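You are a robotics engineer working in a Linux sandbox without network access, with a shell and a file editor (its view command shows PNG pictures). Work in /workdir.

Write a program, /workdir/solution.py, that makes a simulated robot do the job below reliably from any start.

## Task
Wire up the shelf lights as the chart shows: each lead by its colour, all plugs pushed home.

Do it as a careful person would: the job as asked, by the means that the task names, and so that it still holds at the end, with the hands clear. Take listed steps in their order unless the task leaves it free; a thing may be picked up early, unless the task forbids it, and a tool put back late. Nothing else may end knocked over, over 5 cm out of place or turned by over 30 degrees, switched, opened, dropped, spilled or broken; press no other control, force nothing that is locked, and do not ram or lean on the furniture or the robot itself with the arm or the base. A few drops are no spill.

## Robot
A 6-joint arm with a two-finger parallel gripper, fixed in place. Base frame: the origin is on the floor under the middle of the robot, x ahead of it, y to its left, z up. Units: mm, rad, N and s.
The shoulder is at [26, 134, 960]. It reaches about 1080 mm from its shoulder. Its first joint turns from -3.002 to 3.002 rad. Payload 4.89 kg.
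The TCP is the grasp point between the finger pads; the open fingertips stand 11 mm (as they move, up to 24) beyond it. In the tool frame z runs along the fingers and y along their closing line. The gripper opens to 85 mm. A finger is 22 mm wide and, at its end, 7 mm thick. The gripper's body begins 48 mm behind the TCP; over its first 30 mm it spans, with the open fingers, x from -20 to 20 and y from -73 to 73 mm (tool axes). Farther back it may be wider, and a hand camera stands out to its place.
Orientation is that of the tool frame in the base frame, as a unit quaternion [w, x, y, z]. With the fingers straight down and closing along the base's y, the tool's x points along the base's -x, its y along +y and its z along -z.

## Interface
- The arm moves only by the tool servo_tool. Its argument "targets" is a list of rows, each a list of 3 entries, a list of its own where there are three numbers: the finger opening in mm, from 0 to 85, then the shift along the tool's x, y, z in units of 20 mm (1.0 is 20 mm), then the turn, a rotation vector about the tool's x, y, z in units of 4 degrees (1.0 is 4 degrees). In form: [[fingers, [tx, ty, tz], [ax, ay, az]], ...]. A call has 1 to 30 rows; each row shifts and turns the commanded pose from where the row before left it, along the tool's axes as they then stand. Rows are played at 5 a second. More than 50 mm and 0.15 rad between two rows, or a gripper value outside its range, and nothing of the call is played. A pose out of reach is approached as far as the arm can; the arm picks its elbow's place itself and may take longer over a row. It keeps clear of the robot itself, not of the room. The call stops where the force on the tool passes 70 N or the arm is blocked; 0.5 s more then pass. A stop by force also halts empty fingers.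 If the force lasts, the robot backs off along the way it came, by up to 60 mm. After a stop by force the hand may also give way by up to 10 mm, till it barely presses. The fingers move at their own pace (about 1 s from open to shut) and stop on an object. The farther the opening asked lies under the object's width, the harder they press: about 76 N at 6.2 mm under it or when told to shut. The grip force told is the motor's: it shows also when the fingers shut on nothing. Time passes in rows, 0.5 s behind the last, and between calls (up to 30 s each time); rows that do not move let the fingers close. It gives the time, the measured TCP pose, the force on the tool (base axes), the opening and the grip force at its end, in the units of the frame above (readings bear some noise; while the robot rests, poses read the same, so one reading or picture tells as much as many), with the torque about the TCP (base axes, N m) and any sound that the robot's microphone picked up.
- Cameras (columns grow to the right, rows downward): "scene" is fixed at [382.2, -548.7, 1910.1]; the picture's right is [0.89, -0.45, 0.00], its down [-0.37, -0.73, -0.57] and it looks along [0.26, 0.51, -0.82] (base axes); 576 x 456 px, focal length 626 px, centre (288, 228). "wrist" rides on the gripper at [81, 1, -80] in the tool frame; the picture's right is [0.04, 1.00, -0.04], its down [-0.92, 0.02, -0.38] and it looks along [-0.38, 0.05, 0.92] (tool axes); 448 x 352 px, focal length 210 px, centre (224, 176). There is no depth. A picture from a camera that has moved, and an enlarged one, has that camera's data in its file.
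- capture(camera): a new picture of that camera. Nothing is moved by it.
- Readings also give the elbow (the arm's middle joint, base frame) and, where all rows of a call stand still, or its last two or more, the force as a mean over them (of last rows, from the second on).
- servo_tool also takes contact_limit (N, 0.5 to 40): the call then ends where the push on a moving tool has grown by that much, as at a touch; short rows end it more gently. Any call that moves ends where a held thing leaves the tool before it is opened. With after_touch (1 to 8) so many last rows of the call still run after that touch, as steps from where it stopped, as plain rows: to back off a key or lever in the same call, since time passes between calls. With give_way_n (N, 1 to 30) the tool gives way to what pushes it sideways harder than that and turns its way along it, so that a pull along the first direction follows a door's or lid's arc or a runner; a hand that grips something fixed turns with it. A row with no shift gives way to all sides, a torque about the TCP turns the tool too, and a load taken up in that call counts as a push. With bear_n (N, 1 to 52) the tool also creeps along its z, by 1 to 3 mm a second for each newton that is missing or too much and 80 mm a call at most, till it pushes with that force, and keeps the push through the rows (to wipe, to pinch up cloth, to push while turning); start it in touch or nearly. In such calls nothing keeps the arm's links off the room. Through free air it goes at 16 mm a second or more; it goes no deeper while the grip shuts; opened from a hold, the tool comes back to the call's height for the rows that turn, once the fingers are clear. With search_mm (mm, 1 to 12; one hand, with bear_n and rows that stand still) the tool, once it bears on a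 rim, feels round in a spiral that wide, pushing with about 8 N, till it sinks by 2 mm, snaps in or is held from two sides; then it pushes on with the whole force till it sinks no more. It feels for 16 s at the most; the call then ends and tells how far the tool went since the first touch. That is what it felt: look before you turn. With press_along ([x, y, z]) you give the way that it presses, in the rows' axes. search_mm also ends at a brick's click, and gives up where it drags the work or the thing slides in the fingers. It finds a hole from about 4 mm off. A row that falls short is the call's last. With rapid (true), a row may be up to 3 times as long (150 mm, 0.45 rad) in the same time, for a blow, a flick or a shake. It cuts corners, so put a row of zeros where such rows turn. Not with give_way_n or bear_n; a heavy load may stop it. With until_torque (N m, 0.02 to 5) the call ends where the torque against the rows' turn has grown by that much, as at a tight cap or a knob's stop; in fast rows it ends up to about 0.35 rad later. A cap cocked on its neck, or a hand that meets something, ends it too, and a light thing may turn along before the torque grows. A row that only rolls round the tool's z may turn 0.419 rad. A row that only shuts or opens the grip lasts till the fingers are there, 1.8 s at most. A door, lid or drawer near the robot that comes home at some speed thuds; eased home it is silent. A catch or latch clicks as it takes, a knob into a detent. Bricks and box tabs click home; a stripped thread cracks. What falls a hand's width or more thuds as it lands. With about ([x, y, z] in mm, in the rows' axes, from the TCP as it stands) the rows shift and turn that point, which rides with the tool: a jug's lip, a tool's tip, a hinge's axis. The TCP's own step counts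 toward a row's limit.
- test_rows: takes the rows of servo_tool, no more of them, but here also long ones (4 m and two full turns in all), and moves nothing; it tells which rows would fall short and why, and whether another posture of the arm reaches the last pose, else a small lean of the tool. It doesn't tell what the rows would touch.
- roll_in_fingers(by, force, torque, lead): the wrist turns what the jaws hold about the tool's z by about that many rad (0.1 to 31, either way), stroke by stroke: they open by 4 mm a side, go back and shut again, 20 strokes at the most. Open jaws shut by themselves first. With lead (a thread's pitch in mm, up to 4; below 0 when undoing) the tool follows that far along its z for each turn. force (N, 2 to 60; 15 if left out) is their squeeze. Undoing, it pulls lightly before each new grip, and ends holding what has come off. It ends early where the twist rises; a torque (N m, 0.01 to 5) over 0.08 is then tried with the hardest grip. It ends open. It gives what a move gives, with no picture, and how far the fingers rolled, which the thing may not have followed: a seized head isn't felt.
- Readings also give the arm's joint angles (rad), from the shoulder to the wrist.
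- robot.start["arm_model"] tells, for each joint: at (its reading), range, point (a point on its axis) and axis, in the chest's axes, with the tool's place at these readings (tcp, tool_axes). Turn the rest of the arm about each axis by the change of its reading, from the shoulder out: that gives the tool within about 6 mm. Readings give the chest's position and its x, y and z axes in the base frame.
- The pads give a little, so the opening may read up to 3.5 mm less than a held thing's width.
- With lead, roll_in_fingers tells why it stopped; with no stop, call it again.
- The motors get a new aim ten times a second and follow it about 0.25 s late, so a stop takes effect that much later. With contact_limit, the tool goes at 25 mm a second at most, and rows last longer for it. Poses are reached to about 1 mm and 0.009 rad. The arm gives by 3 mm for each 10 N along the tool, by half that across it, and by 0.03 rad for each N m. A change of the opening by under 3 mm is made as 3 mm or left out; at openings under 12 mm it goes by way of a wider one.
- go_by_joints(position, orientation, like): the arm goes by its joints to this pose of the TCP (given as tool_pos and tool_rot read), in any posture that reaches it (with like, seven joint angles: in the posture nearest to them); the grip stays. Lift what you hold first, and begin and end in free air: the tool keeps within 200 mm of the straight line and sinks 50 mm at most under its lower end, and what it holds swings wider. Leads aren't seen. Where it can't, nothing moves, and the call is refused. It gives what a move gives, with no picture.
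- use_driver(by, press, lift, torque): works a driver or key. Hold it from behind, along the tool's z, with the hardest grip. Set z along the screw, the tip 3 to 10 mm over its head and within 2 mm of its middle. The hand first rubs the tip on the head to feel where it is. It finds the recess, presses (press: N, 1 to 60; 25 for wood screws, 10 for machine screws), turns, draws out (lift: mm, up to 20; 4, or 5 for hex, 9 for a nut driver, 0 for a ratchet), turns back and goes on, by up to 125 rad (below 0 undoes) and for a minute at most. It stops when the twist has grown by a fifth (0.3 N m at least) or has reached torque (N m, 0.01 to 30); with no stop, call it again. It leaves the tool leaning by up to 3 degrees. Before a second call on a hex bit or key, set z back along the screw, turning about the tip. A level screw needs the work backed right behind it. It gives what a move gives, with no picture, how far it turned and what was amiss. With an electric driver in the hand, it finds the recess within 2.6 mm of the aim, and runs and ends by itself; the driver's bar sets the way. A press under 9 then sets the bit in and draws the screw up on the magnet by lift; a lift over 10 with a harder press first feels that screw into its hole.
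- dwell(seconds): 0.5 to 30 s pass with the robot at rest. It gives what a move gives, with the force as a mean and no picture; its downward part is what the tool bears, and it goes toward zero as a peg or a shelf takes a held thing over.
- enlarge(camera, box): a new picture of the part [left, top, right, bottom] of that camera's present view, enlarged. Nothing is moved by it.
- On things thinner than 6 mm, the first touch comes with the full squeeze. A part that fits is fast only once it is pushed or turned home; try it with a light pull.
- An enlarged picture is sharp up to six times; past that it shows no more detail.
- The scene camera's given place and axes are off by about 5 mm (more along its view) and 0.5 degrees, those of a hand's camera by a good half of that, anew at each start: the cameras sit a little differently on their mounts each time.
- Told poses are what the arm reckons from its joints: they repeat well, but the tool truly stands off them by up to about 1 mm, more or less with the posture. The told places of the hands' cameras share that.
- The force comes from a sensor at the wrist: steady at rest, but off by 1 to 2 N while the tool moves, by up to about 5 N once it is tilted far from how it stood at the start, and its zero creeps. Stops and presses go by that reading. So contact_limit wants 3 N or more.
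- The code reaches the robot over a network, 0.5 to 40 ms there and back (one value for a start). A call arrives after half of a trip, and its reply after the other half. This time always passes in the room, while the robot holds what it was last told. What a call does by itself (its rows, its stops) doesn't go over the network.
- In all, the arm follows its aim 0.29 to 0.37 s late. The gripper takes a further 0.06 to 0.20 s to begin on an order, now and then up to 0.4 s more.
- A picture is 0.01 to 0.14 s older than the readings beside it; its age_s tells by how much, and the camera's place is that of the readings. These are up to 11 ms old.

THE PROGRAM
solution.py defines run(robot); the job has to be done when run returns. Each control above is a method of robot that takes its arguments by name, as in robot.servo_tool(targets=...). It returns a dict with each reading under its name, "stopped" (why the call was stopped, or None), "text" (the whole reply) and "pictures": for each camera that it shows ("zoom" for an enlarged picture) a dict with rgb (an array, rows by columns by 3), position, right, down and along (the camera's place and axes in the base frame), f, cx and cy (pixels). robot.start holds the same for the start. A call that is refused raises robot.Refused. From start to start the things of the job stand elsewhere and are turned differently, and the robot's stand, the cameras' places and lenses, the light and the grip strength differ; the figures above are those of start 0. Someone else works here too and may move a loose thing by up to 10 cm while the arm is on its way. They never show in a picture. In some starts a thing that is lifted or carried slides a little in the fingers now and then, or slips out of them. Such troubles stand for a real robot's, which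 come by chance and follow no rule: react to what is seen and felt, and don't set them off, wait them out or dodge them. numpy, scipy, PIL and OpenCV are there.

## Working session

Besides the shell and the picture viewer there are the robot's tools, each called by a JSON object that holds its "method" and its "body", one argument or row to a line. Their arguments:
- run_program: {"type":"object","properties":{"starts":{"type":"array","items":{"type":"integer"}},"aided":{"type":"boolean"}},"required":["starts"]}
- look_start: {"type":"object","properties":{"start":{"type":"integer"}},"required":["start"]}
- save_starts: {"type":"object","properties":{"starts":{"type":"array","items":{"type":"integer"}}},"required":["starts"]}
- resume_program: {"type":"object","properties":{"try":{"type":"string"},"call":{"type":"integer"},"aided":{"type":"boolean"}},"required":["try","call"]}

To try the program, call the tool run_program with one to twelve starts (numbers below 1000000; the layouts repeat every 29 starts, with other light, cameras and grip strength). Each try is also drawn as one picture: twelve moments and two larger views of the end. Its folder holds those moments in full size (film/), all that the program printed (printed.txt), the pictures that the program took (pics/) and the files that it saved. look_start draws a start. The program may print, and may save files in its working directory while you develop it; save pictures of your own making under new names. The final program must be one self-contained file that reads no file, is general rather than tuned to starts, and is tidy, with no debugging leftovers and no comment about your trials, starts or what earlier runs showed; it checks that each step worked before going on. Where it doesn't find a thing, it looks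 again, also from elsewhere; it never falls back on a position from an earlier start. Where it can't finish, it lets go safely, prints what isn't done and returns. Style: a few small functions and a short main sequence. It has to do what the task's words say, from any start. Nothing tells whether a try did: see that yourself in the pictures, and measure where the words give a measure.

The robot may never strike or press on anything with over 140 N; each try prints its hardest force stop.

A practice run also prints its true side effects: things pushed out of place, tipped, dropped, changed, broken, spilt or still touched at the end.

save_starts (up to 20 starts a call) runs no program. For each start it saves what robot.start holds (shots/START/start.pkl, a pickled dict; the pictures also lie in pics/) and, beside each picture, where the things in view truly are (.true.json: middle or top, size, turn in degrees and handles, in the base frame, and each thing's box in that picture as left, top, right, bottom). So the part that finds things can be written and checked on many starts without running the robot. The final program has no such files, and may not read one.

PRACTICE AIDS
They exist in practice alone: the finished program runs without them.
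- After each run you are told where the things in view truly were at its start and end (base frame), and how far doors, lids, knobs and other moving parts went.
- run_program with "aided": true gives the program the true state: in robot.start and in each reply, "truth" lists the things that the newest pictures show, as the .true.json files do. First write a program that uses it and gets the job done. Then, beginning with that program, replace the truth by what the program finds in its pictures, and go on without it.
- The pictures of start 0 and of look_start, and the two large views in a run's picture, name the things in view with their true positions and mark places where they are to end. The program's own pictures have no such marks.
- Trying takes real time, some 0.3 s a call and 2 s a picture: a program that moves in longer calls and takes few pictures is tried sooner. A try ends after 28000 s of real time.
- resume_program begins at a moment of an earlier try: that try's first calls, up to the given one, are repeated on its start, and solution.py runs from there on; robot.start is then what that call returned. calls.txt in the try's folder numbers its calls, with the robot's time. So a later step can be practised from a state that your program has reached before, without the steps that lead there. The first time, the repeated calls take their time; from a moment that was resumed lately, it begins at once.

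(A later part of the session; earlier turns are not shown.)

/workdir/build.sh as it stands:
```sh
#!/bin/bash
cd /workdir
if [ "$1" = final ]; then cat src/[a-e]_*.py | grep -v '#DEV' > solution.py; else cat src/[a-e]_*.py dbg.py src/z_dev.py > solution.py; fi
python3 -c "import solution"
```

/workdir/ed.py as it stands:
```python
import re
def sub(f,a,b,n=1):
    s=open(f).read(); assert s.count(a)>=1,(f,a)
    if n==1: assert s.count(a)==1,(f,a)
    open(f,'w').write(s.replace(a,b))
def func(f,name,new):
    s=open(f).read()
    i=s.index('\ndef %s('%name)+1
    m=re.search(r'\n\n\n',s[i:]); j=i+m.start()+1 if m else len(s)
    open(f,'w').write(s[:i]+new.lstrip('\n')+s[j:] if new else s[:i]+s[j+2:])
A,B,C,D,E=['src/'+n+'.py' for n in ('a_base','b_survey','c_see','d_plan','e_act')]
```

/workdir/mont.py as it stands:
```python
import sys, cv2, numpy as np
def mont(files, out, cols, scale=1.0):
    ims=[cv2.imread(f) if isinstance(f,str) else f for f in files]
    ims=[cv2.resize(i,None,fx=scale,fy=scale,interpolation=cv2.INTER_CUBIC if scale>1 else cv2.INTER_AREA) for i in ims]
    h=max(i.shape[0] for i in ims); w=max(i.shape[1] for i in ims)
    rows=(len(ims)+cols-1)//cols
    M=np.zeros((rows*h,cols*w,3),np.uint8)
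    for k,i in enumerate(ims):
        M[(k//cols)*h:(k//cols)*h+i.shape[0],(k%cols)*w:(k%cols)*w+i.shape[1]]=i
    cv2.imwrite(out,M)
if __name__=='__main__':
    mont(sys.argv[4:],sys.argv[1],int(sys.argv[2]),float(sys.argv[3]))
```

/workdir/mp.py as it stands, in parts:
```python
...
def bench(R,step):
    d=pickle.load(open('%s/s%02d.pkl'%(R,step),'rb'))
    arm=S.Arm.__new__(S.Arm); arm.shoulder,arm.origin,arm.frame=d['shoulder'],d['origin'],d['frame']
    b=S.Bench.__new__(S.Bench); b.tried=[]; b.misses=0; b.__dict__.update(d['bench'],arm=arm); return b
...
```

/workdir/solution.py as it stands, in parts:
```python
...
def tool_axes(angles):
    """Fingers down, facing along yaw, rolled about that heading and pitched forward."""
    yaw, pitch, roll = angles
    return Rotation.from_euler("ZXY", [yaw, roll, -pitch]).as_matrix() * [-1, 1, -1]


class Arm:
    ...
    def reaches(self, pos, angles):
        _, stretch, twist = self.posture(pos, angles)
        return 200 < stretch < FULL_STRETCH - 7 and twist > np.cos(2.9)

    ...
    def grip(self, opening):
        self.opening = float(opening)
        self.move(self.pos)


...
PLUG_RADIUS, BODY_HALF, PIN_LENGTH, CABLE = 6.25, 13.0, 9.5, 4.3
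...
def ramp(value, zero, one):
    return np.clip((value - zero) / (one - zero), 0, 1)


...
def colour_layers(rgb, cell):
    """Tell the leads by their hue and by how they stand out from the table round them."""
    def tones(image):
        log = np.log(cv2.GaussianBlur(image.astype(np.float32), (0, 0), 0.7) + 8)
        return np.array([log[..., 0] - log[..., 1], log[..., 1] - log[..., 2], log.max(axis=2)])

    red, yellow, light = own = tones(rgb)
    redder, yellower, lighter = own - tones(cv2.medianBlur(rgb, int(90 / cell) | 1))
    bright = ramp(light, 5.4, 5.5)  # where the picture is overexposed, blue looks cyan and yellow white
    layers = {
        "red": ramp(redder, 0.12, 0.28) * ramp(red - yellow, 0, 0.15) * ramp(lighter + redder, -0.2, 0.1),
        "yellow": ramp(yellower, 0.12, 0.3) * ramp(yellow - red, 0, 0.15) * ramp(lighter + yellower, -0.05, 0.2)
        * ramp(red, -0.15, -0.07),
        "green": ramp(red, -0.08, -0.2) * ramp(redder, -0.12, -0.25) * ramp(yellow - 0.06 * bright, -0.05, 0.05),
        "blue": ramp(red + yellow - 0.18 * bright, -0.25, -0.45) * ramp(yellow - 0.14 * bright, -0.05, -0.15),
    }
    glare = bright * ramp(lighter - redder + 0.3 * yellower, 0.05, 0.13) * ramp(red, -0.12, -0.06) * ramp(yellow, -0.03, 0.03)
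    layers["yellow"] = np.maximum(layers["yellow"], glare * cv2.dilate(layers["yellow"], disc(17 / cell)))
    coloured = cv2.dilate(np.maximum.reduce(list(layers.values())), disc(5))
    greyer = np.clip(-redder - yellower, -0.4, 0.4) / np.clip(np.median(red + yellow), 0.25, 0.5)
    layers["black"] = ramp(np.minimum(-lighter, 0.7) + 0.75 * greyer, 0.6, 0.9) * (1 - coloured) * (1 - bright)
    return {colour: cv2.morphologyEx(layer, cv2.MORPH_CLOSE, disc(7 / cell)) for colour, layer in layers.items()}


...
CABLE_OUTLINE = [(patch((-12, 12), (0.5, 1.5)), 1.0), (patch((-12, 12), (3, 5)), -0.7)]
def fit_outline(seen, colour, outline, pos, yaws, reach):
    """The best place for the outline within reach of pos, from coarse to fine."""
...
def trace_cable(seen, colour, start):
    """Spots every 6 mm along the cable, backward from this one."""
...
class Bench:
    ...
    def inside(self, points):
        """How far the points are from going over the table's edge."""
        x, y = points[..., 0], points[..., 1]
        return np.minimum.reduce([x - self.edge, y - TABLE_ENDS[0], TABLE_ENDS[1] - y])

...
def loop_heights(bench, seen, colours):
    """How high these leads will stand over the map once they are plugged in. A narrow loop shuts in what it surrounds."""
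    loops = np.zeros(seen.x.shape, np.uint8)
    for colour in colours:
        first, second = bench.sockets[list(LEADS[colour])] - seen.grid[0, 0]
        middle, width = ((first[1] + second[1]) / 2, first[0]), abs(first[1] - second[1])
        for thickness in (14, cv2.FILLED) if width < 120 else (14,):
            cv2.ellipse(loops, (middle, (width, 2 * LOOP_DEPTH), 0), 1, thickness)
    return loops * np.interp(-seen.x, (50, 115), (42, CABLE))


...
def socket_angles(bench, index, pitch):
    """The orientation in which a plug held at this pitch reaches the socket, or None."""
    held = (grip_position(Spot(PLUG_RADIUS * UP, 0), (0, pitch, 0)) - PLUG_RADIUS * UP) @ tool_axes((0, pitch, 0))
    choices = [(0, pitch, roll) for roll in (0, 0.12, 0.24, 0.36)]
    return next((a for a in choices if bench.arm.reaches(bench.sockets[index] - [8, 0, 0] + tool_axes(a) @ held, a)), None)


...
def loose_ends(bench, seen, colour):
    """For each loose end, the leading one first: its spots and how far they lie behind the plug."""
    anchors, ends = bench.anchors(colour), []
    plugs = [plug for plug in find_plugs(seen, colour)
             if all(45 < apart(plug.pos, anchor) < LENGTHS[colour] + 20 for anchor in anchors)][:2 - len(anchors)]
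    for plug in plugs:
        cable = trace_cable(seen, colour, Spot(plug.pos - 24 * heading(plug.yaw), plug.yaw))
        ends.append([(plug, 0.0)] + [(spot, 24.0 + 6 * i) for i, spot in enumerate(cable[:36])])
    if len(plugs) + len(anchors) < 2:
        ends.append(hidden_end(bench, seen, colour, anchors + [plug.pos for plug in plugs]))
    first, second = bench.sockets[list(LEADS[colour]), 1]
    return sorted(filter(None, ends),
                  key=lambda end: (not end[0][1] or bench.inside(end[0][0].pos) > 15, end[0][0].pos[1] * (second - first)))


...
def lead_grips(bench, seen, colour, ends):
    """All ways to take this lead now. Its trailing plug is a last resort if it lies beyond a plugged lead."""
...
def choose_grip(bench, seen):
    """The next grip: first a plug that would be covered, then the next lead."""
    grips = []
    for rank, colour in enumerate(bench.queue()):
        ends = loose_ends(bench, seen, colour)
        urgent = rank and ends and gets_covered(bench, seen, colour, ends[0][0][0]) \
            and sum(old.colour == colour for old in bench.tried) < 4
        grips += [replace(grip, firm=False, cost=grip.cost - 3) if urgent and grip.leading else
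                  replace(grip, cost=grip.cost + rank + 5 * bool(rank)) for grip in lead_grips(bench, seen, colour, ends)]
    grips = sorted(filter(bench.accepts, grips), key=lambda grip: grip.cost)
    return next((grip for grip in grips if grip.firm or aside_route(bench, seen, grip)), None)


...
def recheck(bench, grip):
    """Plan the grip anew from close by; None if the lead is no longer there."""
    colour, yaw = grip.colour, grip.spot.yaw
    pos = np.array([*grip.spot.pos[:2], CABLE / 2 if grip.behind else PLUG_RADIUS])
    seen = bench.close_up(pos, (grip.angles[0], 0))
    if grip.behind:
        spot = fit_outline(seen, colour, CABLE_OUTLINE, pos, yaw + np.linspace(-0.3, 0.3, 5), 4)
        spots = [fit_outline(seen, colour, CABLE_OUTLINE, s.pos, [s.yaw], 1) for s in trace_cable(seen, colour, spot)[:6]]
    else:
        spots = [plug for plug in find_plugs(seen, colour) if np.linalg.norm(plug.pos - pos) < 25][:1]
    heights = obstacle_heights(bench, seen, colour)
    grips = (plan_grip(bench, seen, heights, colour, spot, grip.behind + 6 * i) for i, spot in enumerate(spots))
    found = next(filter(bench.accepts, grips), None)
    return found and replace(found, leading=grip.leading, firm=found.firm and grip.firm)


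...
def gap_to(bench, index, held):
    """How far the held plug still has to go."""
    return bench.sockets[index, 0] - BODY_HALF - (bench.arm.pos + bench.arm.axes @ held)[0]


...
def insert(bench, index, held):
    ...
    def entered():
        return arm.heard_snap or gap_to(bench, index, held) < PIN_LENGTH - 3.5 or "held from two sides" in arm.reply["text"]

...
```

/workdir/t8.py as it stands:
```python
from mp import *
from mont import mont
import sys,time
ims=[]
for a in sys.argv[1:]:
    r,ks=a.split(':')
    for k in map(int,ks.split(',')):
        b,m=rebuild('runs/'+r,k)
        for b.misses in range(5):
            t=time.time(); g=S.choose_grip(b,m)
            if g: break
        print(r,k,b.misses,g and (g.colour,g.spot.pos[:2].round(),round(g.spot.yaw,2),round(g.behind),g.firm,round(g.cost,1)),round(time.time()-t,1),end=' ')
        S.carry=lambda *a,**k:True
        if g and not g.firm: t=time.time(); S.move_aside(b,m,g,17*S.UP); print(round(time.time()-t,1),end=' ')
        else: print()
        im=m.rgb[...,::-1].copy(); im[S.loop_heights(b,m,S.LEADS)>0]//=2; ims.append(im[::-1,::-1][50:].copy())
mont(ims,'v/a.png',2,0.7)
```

```bash
cd /workdir && python3 - <<'E'
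from ed import *
sub(C,"0.05, 0.13) * ramp(red, -0.12","0.05, 0.13) \\\n        * ramp(red, -0.12")
sub(D,"over the map once they are plugged in. A narrow","over the map once plugged in. A narrow")
sub(D,'''    choices = [(0, pitch, roll) for roll in (0, 0.12, 0.24, 0.36)]
    return next((a for a in choices if bench.arm.reaches(bench.sockets[index] - [8, 0, 0] + tool_axes(a) @ held, a)), None)''',
'''    goal, choices = bench.sockets[index] - [8, 0, 0], [(0, pitch, roll) for roll in (0, 0.12, 0.24, 0.36)]
    return next((angles for angles in choices if bench.arm.reaches(goal + tool_axes(angles) @ held, angles)), None)''')
sub(D,'''    return sorted(filter(None, ends),
                  key=lambda end: (not end[0][1] or bench.inside(end[0][0].pos) > 15, end[0][0].pos[1] * (second - first)))''',
'''
    def order(end):
        spot, behind = end[0]
        hangs = behind and bench.inside(spot.pos) <= 15
        return not hangs, spot.pos[1] * (second - first)

    return sorted(filter(None, ends), key=order)''')
sub(D,"For each loose end, the leading one first:","For each loose end, a hanging or else the leading one first:")
sub(D,'''        grips += [replace(grip, firm=False, cost=grip.cost - 3) if urgent and grip.leading else
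                  replace(grip, cost=grip.cost + rank + 5 * bool(rank)) for grip in lead_grips(bench, seen, colour, ends)]''',
'''        for grip in lead_grips(bench, seen, colour, ends):
            if urgent and grip.leading:
                grips.append(replace(grip, firm=False, cost=grip.cost - 3))
            else:
                grips.append(replace(grip, cost=grip.cost + rank + 5 * bool(rank)))''')
sub(E,"        spots = [fit_outline(seen, colour, CABLE_OUTLINE, s.pos, [s.yaw], 1) for s in trace_cable(seen, colour, spot)[:6]]",
"        spots = [fit_outline(seen, colour, CABLE_OUTLINE, near.pos, [near.yaw], 1)\n                 for near in trace_cable(seen, colour, spot)[:6]]")
sub(E,'''        return arm.heard_snap or gap_to(bench, index, held) < PIN_LENGTH - 3.5 or "held from two sides" in arm.reply["text"]''',
'''        deep = gap_to(bench, index, held) < PIN_LENGTH - 3.5
        return deep or arm.heard_snap or "held from two sides" in arm.reply["text"]''')
E
./build.sh; python3 t8.py 046_start8714:24 042_start2910:30 049_start8720:0 2>&1 | tail -4 | cut -c1-200; ./build.sh final; awk 'length>120' solution.py; sed -n '1,24p' solution.py; grep -n -B3 -A3 '^# [A-Z][a-z]* [a-z ]*$\|^# Handling' solution.py | cut -c1-60 | sed -n '8,48p'; sed -n '/^def handle/,$p' solution.py; rm -rf src_v10; cp -r src src_v10; cp solution.py final_v10.py
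```

```text
046_start8714 24 0 ('yellow', array([-196.,  255.]), 2.87, 158, False, 1.0) 0.2    aside [-73. 360.  16.] 3.59 hangs 
0.1 042_start2910 30 0 ('yellow', array([-74., 490.]), 5.37, 0, False, -3.0) 0.9    aside [-75. 400.  30.] 5.37  
0.2 049_start8720 0 0 ('black', array([-183.,  240.]), 1.71, 0, True, 0.0) 1.1 
"""Wire the shelf lights.

The wrist camera measures the ten sockets. Then, round by round, it maps the leads on the table; the hand takes the next
plug and pushes it into its socket till it snaps, or first lays it where it can be gripped firmly.
"""
from dataclasses import dataclass, replace
from itertools import product

import cv2
import numpy as np
from scipy import ndimage
from scipy.optimize import least_squares
from scipy.spatial.transform import Rotation

# Arm and camera

UP = np.array([0.0, 0.0, 1.0])
TOOL_LENGTH, WRIST_LINK, WRIST_OFFSET, FULL_STRETCH = 242, 100, 134, 810
CLEAR_HEIGHT = 200.0


def unit(v):
    return v / np.linalg.norm(v, axis=-1, keepdims=True)

--
181-        return np.all((pixels > 0) & (pixels < self.size
182-
183-
184:# Finding the sockets
185-
186-# The sockets from the left: supply out, switch in and o
187-SOCKET_SPACING = np.array([671.0, 582, 538, 446, 398, 35
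--
300-    return sockets
301-
302-
303:# Seeing the leads
304-
305-# From here on, places are in the bench frame: its origi
306-# x points into the sockets and y runs to the left along
--
528-        return set(LEADS) - set(self.queue()[self.queue(
529-
530-
531:# Planning grips and routes
532-
533-OPENING = 20.0
534-FEEL_DEPTH = 4.0
--
825-    return next((grip for grip in grips if grip.firm or 
826-
827-
828:# Handling
829-
830-HARDEST_PUSH = 57.0
831-MOST_ROUNDS = 100
def handle(bench, seen, planned):
    """Take a lead and either plug it in or lay it where that can be done."""
    bench.tried.append(planned)
    grip = recheck(bench, planned)
    held = take(bench.arm, grip) if grip else None
    if held is None:
        trouble = "could not be gripped"
    elif grip.firm:
        trouble = plug_in(bench, seen, grip, held)
    else:
        trouble = move_aside(bench, seen, grip, held)
    put_down(bench.arm)
    if trouble:
        print(f"The {planned.colour} lead {trouble}; looking again.")


def wire_up(bench):
    """Look and handle one lead at a time, till all plugs are confirmed or no grip is left."""
    feel_table(bench, bench.overview())
    for _ in range(MOST_ROUNDS):
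        seen = study(bench)
        grip = choose_grip(bench, seen)
        if grip:
            handle(bench, seen, grip)
        bench.misses = 0 if grip else bench.misses + 1
        if not bench.queue() or bench.misses == 3:
            for index in sorted(bench.plugged):
                confirm(bench, index)
        if not bench.queue() or bench.misses > 4:
            break


def run(robot):
    arm = Arm(robot)
    camera = Camera(robot, arm)
    measured = (measure_sockets(camera, rough) for rough in find_sockets(robot, camera))
    sockets = next((found for found in measured if found is not None), None)
    if sockets is None:
        print("Not done: the sockets were not found, so no lead is plugged in.")
        return
    arm.grip(OPENING)
    bench = Bench(arm, camera, sockets)
    try:
        wire_up(bench)
    except robot.Refused as refusal:
        print(f"The robot refused a call: {refusal}")
        put_down(arm)
    arm.travel(np.array([-160.0, 330, 250]), (0, 0, 0))
    missing = ", ".join(colour for colour in LEADS if not bench.snapped.issuperset(LEADS[colour]))
    print(f"Not done: a plug has not snapped home on these leads: {missing}." if missing else "All ten plugs are home.")
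```

{"method": "run_program", "body": {
  "starts": [310000,310001,310002,310003,310004,310005,310006,310007,310008,310009,310010,310011]
}}

```text
start 310000: the program ran to its end; ended at 1047 s after 537 calls; force stops 0; side effects: none; picture: runs/050_start310000/film.png
truly, at the start (base frame, mm): black lead middle [461.0, 52.0, 749.0]; black plug middle [474.0, 188.0, 753.0], turned -5.0 degrees; black plug middle [505.0, -58.0, 753.0], turned -129.0 degrees; red lead middle [631.0, 72.0, 750.0]; red plug middle [600.0, 204.0, 753.0], turned -146.0 degrees; red plug middle [630.0, -69.0, 753.0], turned -9.0 degrees; yellow lead middle [494.0, 518.0, 749.0]; yellow plug middle [514.0, 685.0, 753.0], turned -29.0 degrees; yellow plug middle [515.0, 345.0, 753.0], turned -8.0 degrees; green lead middle [544.0, 236.0, 749.0]; green plug middle [612.0, 410.0, 753.0], turned -39.0 degrees; green plug middle [573.0, 44.0, 753.0], turned -163.0 degrees; blue lead middle [437.0, 629.0, 749.0]; blue plug middle [478.0, 828.0, 753.0], turned -50.0 degrees; blue plug middle [507.0, 429.0, 753.0], turned -138.0 degrees
truly, at the end (base frame, mm): black lead middle [546.0, 649.0, 774.0]; black plug middle [618.0, 704.0, 782.0], turned -83.0 degrees; black plug middle [623.0, 616.0, 782.0], turned -86.0 degrees; red lead middle [561.0, 513.0, 778.0]; red plug middle [625.0, 571.0, 782.0], turned 64.0 degrees; red plug middle [629.0, 481.0, 782.0], turned 22.0 degrees; yellow lead middle [552.0, 328.0, 767.0]; yellow plug middle [632.0, 432.0, 782.0], turned -86.0 degrees; yellow plug middle [642.0, 234.0, 782.0], turned 108.0 degrees; green lead middle [556.0, 260.0, 765.0]; green plug middle [634.0, 389.0, 782.0], turned -91.0 degrees; green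 plug middle [645.0, 134.0, 782.0], turned -146.0 degrees; blue lead middle [561.0, 185.0, 763.0]; blue plug middle [636.0, 346.0, 782.0], turned -88.0 degrees; blue plug middle [652.0, 34.0, 782.0], turned -111.0 degrees
All ten plugs are home.

start 310001: the program ran to its end; ended at 1014 s after 504 calls; force stops 0; side effects: none; picture: runs/050_start310001/film.png
truly, at the start (base frame, mm): black lead middle [521.0, 243.0, 741.0]; black plug middle [453.0, 361.0, 744.0], turned 21.0 degrees; black plug middle [565.0, 113.0, 744.0], turned -173.0 degrees; red lead middle [567.0, 285.0, 741.0]; red plug middle [482.0, 381.0, 744.0], turned 41.0 degrees; red plug middle [617.0, 160.0, 744.0], turned -164.0 degrees; yellow lead middle [504.0, 657.0, 740.0]; yellow plug middle [455.0, 827.0, 744.0], turned 42.0 degrees; yellow plug middle [535.0, 479.0, 744.0], turned 20.0 degrees; green lead middle [513.0, 426.0, 741.0]; green plug middle [453.0, 611.0, 744.0], turned 8.0 degrees; green plug middle [597.0, 253.0, 744.0], turned 167.0 degrees; blue lead middle [338.0, 703.0, 738.0]; blue plug middle [401.0, 884.0, 744.0], turned -47.0 degrees; blue plug middle [433.0, 535.0, 744.0], turned -129.0 degrees
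truly, at the end (base frame, mm): black lead middle [448.0, 751.0, 762.0]; black plug middle [506.0, 820.0, 772.0], turned 103.0 degrees; black plug middle [529.0, 733.0, 772.0], turned 58.0 degrees; red lead middle [486.0, 616.0, 763.0]; red plug middle [540.0, 691.0, 772.0], turned -64.0 degrees; red plug middle [564.0, 601.0, 772.0], turned 112.0 degrees; yellow lead middle [521.0, 437.0, 757.0]; yellow plug middle [576.0, 556.0, 772.0], turned -81.0 degrees; yellow plug middle [627.0, 364.0, 772.0], turned -145.0 degrees; green lead middle [543.0, 370.0, 754.0]; green plug middle [587.0, 516.0, 772.0], turned -75.0 degrees; green plug middle [652.0, 268.0, 772.0], turned -80.0 degrees; blue lead middle [560.0, 302.0, 755.0]; blue plug middle [598.0, 475.0, 772.0], turned -77.0 degrees; blue plug middle [678.0, 171.0, 772.0], turned -117.0 degrees; wiring chart middle [828.0, 556.0, 863.0], turned -80.0 degrees
All ten plugs are home.

start 310002: the program ran to its end; ended at 1077 s after 548 calls; force stops 0; side effects: none; picture: runs/050_start310002/film.png
truly, at the start (base frame, mm): black lead middle [626.0, -107.0, 753.0]; black plug middle [599.0, 18.0, 756.0], turned -162.0 degrees; black plug middle [554.0, -206.0, 756.0], turned -61.0 degrees; red lead middle [698.0, -56.0, 753.0]; red plug middle [764.0, 66.0, 756.0], turned 155.0 degrees; red plug middle [694.0, -182.0, 756.0], turned 27.0 degrees; yellow lead middle [761.0, 381.0, 753.0]; yellow plug middle [783.0, 560.0, 756.0], turned 174.0 degrees; yellow plug middle [721.0, 204.0, 756.0], turned -9.0 degrees; green lead middle [741.0, 141.0, 753.0]; green plug middle [799.0, 315.0, 756.0], turned -166.0 degrees; green plug middle [643.0, -28.0, 757.0], turned -38.0 degrees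; blue lead middle [726.0, 427.0, 753.0]; blue plug middle [776.0, 614.0, 756.0], turned -52.0 degrees; blue plug middle [649.0, 266.0, 756.0], turned 108.0 degrees
truly, at the end (base frame, mm): black lead middle [770.0, 455.0, 775.0]; black plug middle [854.0, 488.0, 785.0], turned 70.0 degrees; black plug middle [835.0, 402.0, 786.0], turned 60.0 degrees; red lead middle [743.0, 328.0, 775.0]; red plug middle [826.0, 358.0, 785.0], turned 70.0 degrees; red plug middle [806.0, 269.0, 785.0], turned -109.0 degrees; yellow lead middle [692.0, 142.0, 771.0]; yellow plug middle [796.0, 222.0, 786.0], turned -112.0 degrees; yellow plug middle [753.0, 28.0, 785.0], turned 60.0 degrees; green lead middle [682.0, 80.0, 769.0]; green plug middle [786.0, 180.0, 785.0], turned 81.0 degrees; green plug middle [732.0, -69.0, 785.0], turned 79.0 degrees; blue lead middle [662.0, 1.0, 766.0]; blue plug middle [777.0, 138.0, 785.0], turned 56.0 degrees; blue plug middle [710.0, -167.0, 785.0], turned -133.0 degrees
All ten plugs are home.

start 310003: the program ran to its end; ended at 1106 s after 544 calls; force stops 0; side effects: none; picture: runs/050_start310003/film.png
truly, at the start (base frame, mm): black lead middle [733.0, 13.0, 748.0]; black plug middle [720.0, 138.0, 751.0], turned -141.0 degrees; black plug middle [671.0, -110.0, 751.0], turned -29.0 degrees; red lead middle [660.0, 112.0, 748.0]; red plug middle [676.0, 253.0, 751.0], turned 159.0 degrees; red plug middle [641.0, -28.0, 751.0], turned -3.0 degrees; yellow lead middle [679.0, 613.0, 748.0]; yellow plug middle [584.0, 735.0, 751.0], turned -109.0 degrees; yellow plug middle [674.0, 439.0, 751.0], turned -7.0 degrees; green lead middle [624.0, 332.0, 748.0]; green plug middle [617.0, 519.0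, 751.0], turned -26.0 degrees; green plug middle [612.0, 149.0, 751.0], turned -29.0 degrees; blue lead middle [552.0, 615.0, 747.0]; blue plug middle [534.0, 836.0, 751.0], turned 9.0 degrees; blue plug middle [575.0, 394.0, 751.0], turned 177.0 degrees
truly, at the end (base frame, mm): black lead middle [615.0, 665.0, 771.0]; black plug middle [687.0, 719.0, 781.0], turned 95.0 degrees; black plug middle [694.0, 632.0, 781.0], turned 25.0 degrees; red lead middle [629.0, 532.0, 772.0]; red plug middle [700.0, 587.0, 780.0], turned 40.0 degrees; red plug middle [709.0, 499.0, 781.0], turned -85.0 degrees; yellow lead middle [639.0, 341.0, 766.0]; yellow plug middle [714.0, 449.0, 781.0], turned -86.0 degrees; yellow plug middle [733.0, 251.0, 781.0], turned 120.0 degrees; green lead middle [647.0, 273.0, 761.0]; green plug middle [718.0, 406.0, 781.0], turned -81.0 degrees; green plug middle [743.0, 152.0, 781.0], turned 109.0 degrees; blue lead middle [654.0, 199.0, 762.0]; blue plug middle [722.0, 362.0, 781.0], turned -78.0 degrees; blue plug middle [753.0, 53.0, 780.0], turned -166.0 degrees
The green lead could not be gripped; looking again.
The green lead could not be gripped; looking again.
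All ten plugs are home.

start 310004: the program ran to its end; ended at 929 s after 456 calls; force stops 0; side effects: none; picture: runs/050_start310004/film.png
truly, at the start (base frame, mm): black lead middle [516.0, 87.0, 746.0]; black plug middle [499.0, 226.0, 750.0], turned 169.0 degrees; black plug middle [519.0, -54.0, 750.0], turned -1.0 degrees; red lead middle [599.0, 33.0, 746.0]; red plug middle [592.0, 165.0, 750.0], turned -144.0 degrees; red plug middle [620.0, -97.0, 750.0], turned 37.0 degrees; yellow lead middle [656.0, 448.0, 746.0]; yellow plug middle [666.0, 621.0, 750.0], turned -16.0 degrees; yellow plug middle [674.0, 272.0, 750.0], turned -180.0 degrees; green lead middle [615.0, 385.0, 746.0]; green plug middle [594.0, 586.0, 750.0], turned 14.0 degrees; green plug middle [638.0, 185.0, 750.0], turned 84.0 degrees; blue lead middle [561.0, 551.0, 746.0]; blue plug middle [637.0, 755.0, 750.0], turned -35.0 degrees; blue plug middle [537.0, 335.0, 750.0], turned -165.0 degrees
truly, at the end (base frame, mm): black lead middle [622.0, 655.0, 769.0]; black plug middle [701.0, 699.0, 779.0], turned 86.0 degrees; black plug middle [695.0, 612.0, 779.0], turned -102.0 degrees; red lead middle [612.0, 526.0, 772.0]; red plug middle [692.0, 566.0, 779.0], turned 81.0 degrees; red plug middle [686.0, 478.0, 779.0], turned -91.0 degrees; yellow lead middle [592.0, 329.0, 765.0]; yellow plug middle [681.0, 428.0, 779.0], turned -95.0 degrees; yellow plug middle [669.0, 230.0, 779.0], turned -67.0 degrees; green lead middle [588.0, 267.0, 760.0]; green plug middle [680.0, 385.0, 779.0], turned -105.0 degrees; green plug middle [662.0, 130.0, 779.0], turned 88.0 degrees; blue lead middle [582.0, 194.0, 760.0]; blue plug middle [676.0,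 341.0, 779.0], turned -92.0 degrees; blue plug middle [655.0, 31.0, 779.0], turned -103.0 degrees; wiring chart middle [956.0, 332.0, 884.0], turned -85.0 degrees
All ten plugs are home.

start 310005: the program ran to its end; ended at 1099 s after 536 calls; force stops 0; side effects: none; picture: runs/050_start310005/film.png
truly, at the start (base frame, mm): black lead middle [484.0, 192.0, 747.0]; black plug middle [449.0, 324.0, 750.0], turned -172.0 degrees; black plug middle [485.0, 56.0, 750.0], turned -2.0 degrees; red lead middle [557.0, 287.0, 747.0]; red plug middle [563.0, 428.0, 750.0], turned 84.0 degrees; red plug middle [558.0, 147.0, 750.0], turned 7.0 degrees; yellow lead middle [488.0, 695.0, 750.0]; yellow plug middle [451.0, 865.0, 750.0], turned 21.0 degrees; yellow plug middle [451.0, 524.0, 750.0], turned 158.0 degrees; green lead middle [493.0, 524.0, 747.0]; green plug middle [420.0, 711.0, 750.0], turned -164.0 degrees; green plug middle [583.0, 346.0, 751.0], turned -39.0 degrees; blue lead middle [495.0, 662.0, 747.0]; blue plug middle [482.0, 882.0, 750.0], turned 8.0 degrees; blue plug middle [510.0, 442.0, 750.0], turned -117.0 degrees
truly, at the end (base frame, mm): black lead middle [443.0, 755.0, 770.0]; black plug middle [507.0, 815.0, 778.0], turned 98.0 degrees; black plug middle [524.0, 727.0, 778.0], turned -80.0 degrees; red lead middle [466.0, 623.0, 774.0]; red plug middle [532.0, 685.0, 778.0], turned -79.0 degrees; red plug middle [549.0, 593.0, 778.0], turned -79.0 degrees; yellow lead middle [496.0, 432.0, 764.0]; yellow plug middle [559.0, 547.0, 778.0], turned -81.0 degrees; yellow plug middle [597.0, 353.0, 778.0], turned -106.0 degrees; green lead middle [511.0, 363.0, 760.0]; green plug middle [566.0, 506.0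, 778.0], turned -79.0 degrees; green plug middle [616.0, 255.0, 778.0], turned -97.0 degrees; blue lead middle [525.0, 295.0, 762.0]; blue plug middle [575.0, 465.0, 778.0], turned -51.0 degrees; blue plug middle [635.0, 157.0, 778.0], turned 110.0 degrees; wiring chart middle [843.0, 549.0, 879.0], turned -71.0 degrees
The red lead could not be gripped; looking again.
All ten plugs are home.

start 310006: the program ran to its end; ended at 1199 s after 602 calls; force stops 0; side effects: none; picture: runs/050_start310006/film.png
truly, at the start (base frame, mm): black lead middle [535.0, 162.0, 752.0]; black plug middle [531.0, 301.0, 755.0], turned -172.0 degrees; black plug middle [506.0, 25.0, 755.0], turned -9.0 degrees; red lead middle [599.0, 140.0, 752.0]; red plug middle [625.0, 278.0, 755.0], turned -9.0 degrees; red plug middle [582.0, 1.0, 755.0], turned 177.0 degrees; yellow lead middle [584.0, 575.0, 752.0]; yellow plug middle [619.0, 747.0, 755.0], turned -14.0 degrees; yellow plug middle [602.0, 400.0, 755.0], turned -179.0 degrees; green lead middle [657.0, 345.0, 752.0]; green plug middle [650.0, 545.0, 755.0], turned 10.0 degrees; green plug middle [663.0, 144.0, 755.0], turned 173.0 degrees; blue lead middle [537.0, 631.0, 752.0]; blue plug middle [523.0, 851.0, 755.0], turned 1.0 degrees; blue plug middle [553.0, 411.0, 755.0], turned -176.0 degrees
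truly, at the end (base frame, mm): black lead middle [607.0, 718.0, 776.0]; black plug middle [683.0, 763.0, 784.0], turned 87.0 degrees; black plug middle [683.0, 674.0, 785.0], turned -67.0 degrees; red lead middle [612.0, 595.0, 777.0]; red plug middle [683.0, 631.0, 784.0], turned -57.0 degrees; red plug middle [682.0, 539.0, 785.0], turned -79.0 degrees; yellow lead middle [597.0, 392.0, 769.0]; yellow plug middle [682.0, 490.0, 784.0], turned -90.0 degrees; yellow plug middle [681.0, 292.0, 784.0], turned -112.0 degrees; green lead middle [599.0, 323.0, 765.0]; green plug middle [682.0, 448.0, 784.0], turned 85.0 degrees; green plug middle [680.0, 192.0, 784.0], turned 172.0 degrees; blue lead middle [599.0, 249.0, 767.0]; blue plug middle [682.0, 406.0, 784.0], turned -86.0 degrees; blue plug middle [680.0, 92.0, 784.0], turned -146.0 degrees
All ten plugs are home.

start 310007: the program ran to its end; ended at 994 s after 519 calls; force stops 0; side effects: none; picture: runs/050_start310007/film.png
truly, at the start (base frame, mm): black lead middle [614.0, -95.0, 748.0]; black plug middle [652.0, 38.0, 751.0], turned -9.0 degrees; black plug middle [593.0, -227.0, 751.0], turned -170.0 degrees; red lead middle [683.0, -69.0, 748.0]; red plug middle [706.0, 62.0, 751.0], turned 150.0 degrees; red plug middle [706.0, -199.0, 751.0], turned -4.0 degrees; yellow lead middle [861.0, 354.0, 747.0]; yellow plug middle [831.0, 517.0, 751.0], turned -149.0 degrees; yellow plug middle [811.0, 186.0, 751.0], turned 160.0 degrees; green lead middle [719.0, 194.0, 747.0]; green plug middle [768.0, 388.0, 751.0], turned -4.0 degrees; green plug middle [668.0, 0.0, 751.0], turned 157.0 degrees; blue lead middle [721.0, 290.0, 747.0]; blue plug middle [741.0,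 510.0, 751.0], turned -1.0 degrees; blue plug middle [679.0, 74.0, 751.0], turned -6.0 degrees
truly, at the end (base frame, mm): black lead middle [812.0, 432.0, 770.0]; black plug middle [895.0, 462.0, 779.0], turned 75.0 degrees; black plug middle [875.0, 374.0, 780.0], turned -3.0 degrees; red lead middle [783.0, 295.0, 768.0]; red plug middle [866.0, 332.0, 779.0], turned 50.0 degrees; red plug middle [846.0, 240.0, 779.0], turned -88.0 degrees; yellow lead middle [732.0, 117.0, 766.0]; yellow plug middle [835.0, 195.0, 779.0], turned -112.0 degrees; yellow plug middle [792.0, 2.0, 779.0], turned -56.0 degrees; green lead middle [719.0, 50.0, 761.0]; green plug middle [826.0, 154.0, 779.0], turned -130.0 degrees; green plug middle [771.0, -96.0, 779.0], turned 143.0 degrees; blue lead middle [704.0, -22.0, 762.0]; blue plug middle [817.0, 114.0, 779.0], turned -102.0 degrees; blue plug middle [749.0, -193.0, 779.0], turned -152.0 degrees; wiring chart middle [1088.0, 163.0, 885.0], turned -110.0 degrees
All ten plugs are home.

start 310008: the program ran to its end; ended at 970 s after 480 calls; force stops 0; side effects: none; picture: runs/050_start310008/film.png
truly, at the start (base frame, mm): black lead middle [588.0, -96.0, 739.0]; black plug middle [588.0, 37.0, 742.0], turned 156.0 degrees; black plug middle [639.0, -225.0, 742.0], turned 33.0 degrees; red lead middle [746.0, -89.0, 739.0]; red plug middle [706.0, 41.0, 742.0], turned -155.0 degrees; red plug middle [718.0, -219.0, 742.0], turned -39.0 degrees; yellow lead middle [789.0, 329.0, 739.0]; yellow plug middle [717.0, 481.0, 742.0], turned -138.0 degrees; yellow plug middle [759.0, 161.0, 742.0], turned -24.0 degrees; green lead middle [675.0, 89.0, 739.0]; green plug middle [715.0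, 286.0, 742.0], turned -2.0 degrees; green plug middle [634.0, -107.0, 742.0], turned 157.0 degrees; blue lead middle [681.0, 408.0, 739.0]; blue plug middle [728.0, 624.0, 742.0], turned -10.0 degrees; blue plug middle [615.0, 199.0, 742.0], turned 162.0 degrees
truly, at the end (base frame, mm): black lead middle [757.0, 484.0, 762.0]; black plug middle [836.0, 521.0, 771.0], turned 82.0 degrees; black plug middle [825.0, 432.0, 771.0], turned -47.0 degrees; red lead middle [740.0, 345.0, 761.0]; red plug middle [820.0, 389.0, 771.0], turned 70.0 degrees; red plug middle [808.0, 297.0, 771.0], turned -97.0 degrees; yellow lead middle [709.0, 156.0, 754.0]; yellow plug middle [802.0, 250.0, 771.0], turned -98.0 degrees; yellow plug middle [778.0, 53.0, 771.0], turned 93.0 degrees; green lead middle [698.0, 93.0, 757.0]; green plug middle [797.0, 208.0, 771.0], turned -82.0 degrees; green plug middle [765.0, -46.0, 771.0], turned 97.0 degrees; blue lead middle [691.0, 23.0, 754.0]; blue plug middle [792.0, 166.0, 771.0], turned -86.0 degrees; blue plug middle [753.0, -145.0, 771.0], turned -119.0 degrees
All ten plugs are home.

start 310009: the program ran to its end; ended at 948 s after 478 calls; force stops 0; side effects: none; picture: runs/050_start310009/film.png
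truly, at the start (base frame, mm): black lead middle [603.0, -47.0, 749.0]; black plug middle [656.0, 83.0, 752.0], turned 154.0 degrees; black plug middle [572.0, -180.0, 752.0], turned 4.0 degrees; red lead middle [593.0, 86.0, 749.0]; red plug middle [659.0, 199.0, 752.0], turned 121.0 degrees; red plug middle [581.0, -52.0, 752.0], turned 2.0 degrees; yellow lead middle [607.0, 455.0, 748.0]; yellow plug middle [660.0, 618.0, 752.0], turned 134.0 degrees; yellow plug middle [653.0, 295.0, 752.0], turned -165.0 degrees; green lead middle [562.0, 228.0, 750.0]; green plug middle [531.0, 416.0, 752.0], turned -2.0 degrees; green plug middle [523.0, 69.0, 752.0], turned -108.0 degrees; blue lead middle [578.0, 433.0, 748.0]; blue plug middle [609.0, 643.0, 752.0], turned 180.0 degrees; blue plug middle [525.0, 227.0, 752.0], turned -72.0 degrees
truly, at the end (base frame, mm): black lead middle [620.0, 592.0, 771.0]; black plug middle [698.0, 633.0, 781.0], turned -87.0 degrees; black plug middle [692.0, 544.0, 781.0], turned -96.0 degrees; red lead middle [611.0, 458.0, 773.0]; red plug middle [689.0, 500.0, 781.0], turned 95.0 degrees; red plug middle [683.0, 409.0, 781.0], turned -92.0 degrees; yellow lead middle [590.0, 266.0, 765.0]; yellow plug middle [680.0, 361.0, 781.0], turned -94.0 degrees; yellow plug middle [667.0, 163.0, 781.0], turned 98.0 degrees; green lead middle [586.0, 198.0, 762.0]; green plug middle [677.0, 318.0, 781.0], turned 87.0 degrees; green plug middle [661.0, 63.0, 781.0], turned 89.0 degrees; blue lead middle [584.0, 126.0, 761.0]; blue plug middle [675.0, 276.0, 781.0], turned -89.0 degrees; blue plug middle [654.0, -36.0, 781.0], turned 87.0 degrees; wiring chart middle [935.0, 250.0, 883.0], turned -86.0 degrees
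All ten plugs are home.

start 310010: the program ran to its end; ended at 1448 s after 700 calls; force stops 0; side effects: none; picture: runs/050_start310010/film.png
truly, at the start (base frame, mm): black lead middle [649.0, -38.0, 747.0]; black plug middle [664.0, 101.0, 750.0], turned 169.0 degrees; black plug middle [614.0, -174.0, 750.0], turned -16.0 degrees; red lead middle [732.0, -1.0, 749.0]; red plug middle [794.0, 122.0, 751.0], turned -113.0 degrees; red plug middle [735.0, -132.0, 750.0], turned -159.0 degrees; yellow lead middle [780.0, 398.0, 747.0]; yellow plug middle [772.0, 571.0, 750.0], turned -160.0 degrees; yellow plug middle [760.0, 220.0, 750.0], turned 175.0 degrees; green lead middle [706.0, 178.0, 747.0]; green plug middle [710.0, 365.0, 750.0], turned 166.0 degrees; green plug middle [782.0, 0.0, 750.0], turned 27.0 degrees; blue lead middle [694.0, 491.0, 747.0]; blue plug middle [659.0, 708.0, 750.0], turned 7.0 degrees; blue plug middle [677.0, 290.0, 751.0], turned 136.0 degrees
truly, at the end (base frame, mm): black lead middle [756.0, 534.0, 765.0]; black plug middle [833.0, 573.0, 779.0], turned 85.0 degrees; black plug middle [826.0, 485.0, 779.0], turned 87.0 degrees; red lead middle [744.0, 399.0, 771.0]; red plug middle [823.0, 441.0, 779.0], turned -59.0 degrees; red plug middle [816.0, 349.0, 779.0], turned -95.0 degrees; yellow lead middle [721.0, 208.0, 764.0]; yellow plug middle [812.0, 302.0, 779.0], turned -94.0 degrees; yellow plug middle [798.0, 104.0, 779.0], turned -121.0 degrees; green lead middle [735.0, 156.0, 757.0]; green plug middle [809.0, 259.0, 778.0], turned 33.0 degrees; green plug middle [791.0, 5.0, 779.0], turned 132.0 degrees; blue lead middle [716.0, 65.0, 760.0]; blue plug middle [807.0, 217.0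, 779.0], turned -93.0 degrees; blue plug middle [784.0, -95.0, 779.0], turned -98.0 degrees; wiring chart middle [1062.0, 144.0, 878.0], turned -85.0 degrees
The black lead could not be gripped; looking again.
The yellow lead caught on something; looking again.
All ten plugs are home.

start 310011: the program ran to its end; ended at 1005 s after 495 calls; force stops 0; side effects: none; picture: runs/050_start310011/film.png
truly, at the start (base frame, mm): black lead middle [671.0, -80.0, 737.0]; black plug middle [657.0, 60.0, 740.0], turned 161.0 degrees; black plug middle [692.0, -218.0, 740.0], turned 25.0 degrees; red lead middle [741.0, -8.0, 741.0]; red plug middle [796.0, 114.0, 741.0], turned -138.0 degrees; red plug middle [779.0, -94.0, 741.0], turned -7.0 degrees; yellow lead middle [691.0, 428.0, 737.0]; yellow plug middle [724.0, 593.0, 740.0], turned -31.0 degrees; yellow plug middle [735.0, 258.0, 740.0], turned 19.0 degrees; green lead middle [763.0, 69.0, 737.0]; green plug middle [785.0, 269.0, 740.0], turned 2.0 degrees; green plug middle [741.0, -131.0, 740.0], turned 0.0 degrees; blue lead middle [745.0, 344.0, 737.0]; blue plug middle [777.0, 549.0, 740.0], turned -29.0 degrees; blue plug middle [705.0, 145.0, 740.0], turned -41.0 degrees
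truly, at the end (base frame, mm): black lead middle [772.0, 495.0, 759.0]; black plug middle [851.0, 533.0, 769.0], turned 84.0 degrees; black plug middle [843.0, 445.0, 769.0], turned 92.0 degrees; red lead middle [761.0, 359.0, 760.0]; red plug middle [839.0, 401.0, 769.0], turned 71.0 degrees; red plug middle [831.0, 310.0, 769.0], turned -94.0 degrees; yellow lead middle [733.0, 170.0, 753.0]; yellow plug middle [826.0, 262.0, 769.0], turned -96.0 degrees; yellow plug middle [808.0, 64.0, 769.0], turned 122.0 degrees; green lead middle [728.0, 102.0, 751.0]; green plug middle [823.0, 219.0, 769.0], turned -90.0 degrees; green plug middle [800.0, -35.0, 769.0], turned -102.0 degrees; blue lead middle [724.0, 31.0, 750.0]; blue plug middle [819.0, 177.0, 769.0], turned -86.0 degrees; blue plug middle [790.0, -135.0, 769.0], turned -124.0 degrees; wiring chart middle [1059.0, 118.0, 865.0], turned -88.0 degrees
All ten plugs are home.
```

```bash
cd /workdir && cmp solution.py final_v10.py && echo same && wc -l solution.py && ls runs | tail -15 && sed -n 1,140p solution.py
```

```text
same
1081 solution.py
049_start8726
049_start8727
049_start8728
050_start310000
050_start310001
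050_start310002
050_start310003
050_start310004
050_start310005
050_start310006
050_start310007
050_start310008
050_start310009
050_start310010
050_start310011
"""Wire the shelf lights.

The wrist camera measures the ten sockets. Then, round by round, it maps the leads on the table; the hand takes the next
plug and pushes it into its socket till it snaps, or first lays it where it can be gripped firmly.
"""
from dataclasses import dataclass, replace
from itertools import product

import cv2
import numpy as np
from scipy import ndimage
from scipy.optimize import least_squares
from scipy.spatial.transform import Rotation

# Arm and camera

UP = np.array([0.0, 0.0, 1.0])
TOOL_LENGTH, WRIST_LINK, WRIST_OFFSET, FULL_STRETCH = 242, 100, 134, 810
CLEAR_HEIGHT = 200.0


def unit(v):
    return v / np.linalg.norm(v, axis=-1, keepdims=True)


def heading(yaw):
    return np.array([np.cos(yaw), np.sin(yaw), 0.0])


def yaw_of(v):
    return np.arctan2(v[1], v[0])


def wrap(angle, near=0.0):
    return near + (angle - near + np.pi) % (2 * np.pi) - np.pi


def tool_axes(angles):
    """Fingers down, facing along yaw, rolled about that heading and pitched forward."""
    yaw, pitch, roll = angles
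    return Rotation.from_euler("ZXY", [yaw, roll, -pitch]).as_matrix() * [-1, 1, -1]


class Arm:
    """Moves the tool in a level frame of choice; orientations are (yaw, pitch, roll)."""

    def __init__(self, robot):
        self.robot, self.opening, self.reply, self.heard_snap = robot, 85.0, robot.start, False
        self.shoulder = np.add(robot.start["chest position"], robot.start["arm_model"]["point"][0])
        self.set_frame(np.zeros(3), 0.0)

    def set_frame(self, origin, yaw):
        self.origin, self.frame = origin, Rotation.from_euler("z", yaw).as_matrix()
        self.note(self.reply)

    def note(self, reply):
        self.reply, self.width = reply, reply["grip_width"]
        self.pos = (reply["tool_pos"] - self.origin) @ self.frame
        self.force = reply["wrist_force"] @ self.frame
        self.axes = self.frame.T @ Rotation.from_quat(np.roll(reply["tool_rot"], -1)).as_matrix()
        yaw, roll, pitch = Rotation.from_matrix(self.axes * [-1, 1, -1]).as_euler("ZXY")
        self.angles = self.unwound(self.pos, (yaw, -pitch, roll))

    def posture(self, pos, angles):
        """For a pose: the arm's bearing, its stretch and the cosine of its last joint's angle."""
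        axes = tool_axes(angles)
        wrist = pos - TOOL_LENGTH * axes[:, 2] - (self.shoulder - self.origin) @ self.frame
        bearing = yaw_of(wrist) - np.arcsin(min(1, WRIST_OFFSET / np.hypot(*wrist[:2])))
        across = heading(bearing + np.pi / 2)
        link = unit(np.cross(axes[:, 2], across))
        return bearing, np.linalg.norm(wrist - WRIST_LINK * link - WRIST_OFFSET * across), -axes[:, 0] @ link

    def reaches(self, pos, angles):
        _, stretch, twist = self.posture(pos, angles)
        return 200 < stretch < FULL_STRETCH - 7 and twist > np.cos(2.9)

    def unwound(self, pos, angles):
        return np.array([wrap(angles[0], self.posture(pos, angles)[0]), *angles[1:]])

    def drawn_in(self, pos, angles):
        for _ in range(4):
            bearing, stretch, _ = self.posture(pos, angles)
            pos = pos - max(0, stretch - FULL_STRETCH) * heading(bearing)
        return pos

    def rows(self, pos, angles, step):
        """Servo rows along a straight line, which bows inward where the arm is too short for it."""
        shift, twist = pos - self.pos, self.unwound(pos, angles) - self.angles
        length = np.linalg.norm(shift)
        shares = np.linspace(0, 1, int(max(length / step, length / 45 + np.linalg.norm(twist) / 0.12)) + 2)
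        axes = [tool_axes(self.angles + twist * share) for share in shares]
        places = [self.drawn_in(self.pos + shift * share, self.angles + twist * share) for share in shares[1:]]
        return [[self.opening, list(a.T @ move / 20), list(Rotation.from_matrix(a.T @ b).as_rotvec(degrees=True) / 4)]
                for a, b, move in zip(axes, axes[1:], np.diff([self.pos, *places], axis=0))]

    def move(self, pos, angles=None, step=40.0, rest=2, **options):
        """Go to the pose; False if something stopped the move."""
        rows = self.rows(pos, self.angles if angles is None else angles, step)
        rows += [[self.opening, [0, 0, 0], [0, 0, 0]]] * rest
        for i in range(0, len(rows), 30):
            self.note(self.robot.servo_tool(targets=rows[i:i + 30], **options))
            self.heard_snap |= "snap" in self.reply["text"].partition("heard:")[2].split("\n")[0]
            if self.reply["stopped"]:
                return False
        return True

    def travel(self, pos, angles):
        """Go to the pose, if it is far then by way of a height that clears the leads."""
        if np.linalg.norm((pos - self.pos)[:2]) > 70:
            for below, turn in ((self.pos, self.angles), (pos, angles)):
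                if below[2] < CLEAR_HEIGHT - 10:
                    self.move(np.array([*below[:2], CLEAR_HEIGHT]), turn, rest=0)
        self.move(pos, angles)

    def grip(self, opening):
        self.opening = float(opening)
        self.move(self.pos)


@dataclass
class View:
    """A wrist picture; the columns of axes are its right, down and along."""
    rgb: np.ndarray
    pos: np.ndarray
    axes: np.ndarray
    f: float
    centre: np.ndarray

    def corrected(self, error):
        return replace(self, pos=self.pos + self.axes @ error[:3],
                       axes=self.axes @ Rotation.from_rotvec(error[3:] / 1000).as_matrix())

    def in_frame(self, origin, frame):
        return replace(self, pos=(self.pos - origin) @ frame, axes=frame.T @ self.axes)

    def project(self, points):
        local = (points - self.pos) @ self.axes
        return self.centre + self.f * local[..., :2] / np.maximum(local[..., 2:], 1)

    def on_level(self, pixels, z):
```

```bash
cd /workdir && ls runs/050_start310003 && ls runs/050_start310003/film && cat runs/050_start310003/printed.txt
```

```text
calls.txt
film
film.png
pics
printed.txt
solution.py
00_0s.png
01_37s.png
02_76s.png
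03_113s.png
04_176s.png
05_254s.png
06_359s.png
07_495s.png
08_693s.png
09_822s.png
10_969s.png
11_1106s.png
The green lead could not be gripped; looking again.
The green lead could not be gripped; looking again.
All ten plugs are home.
```

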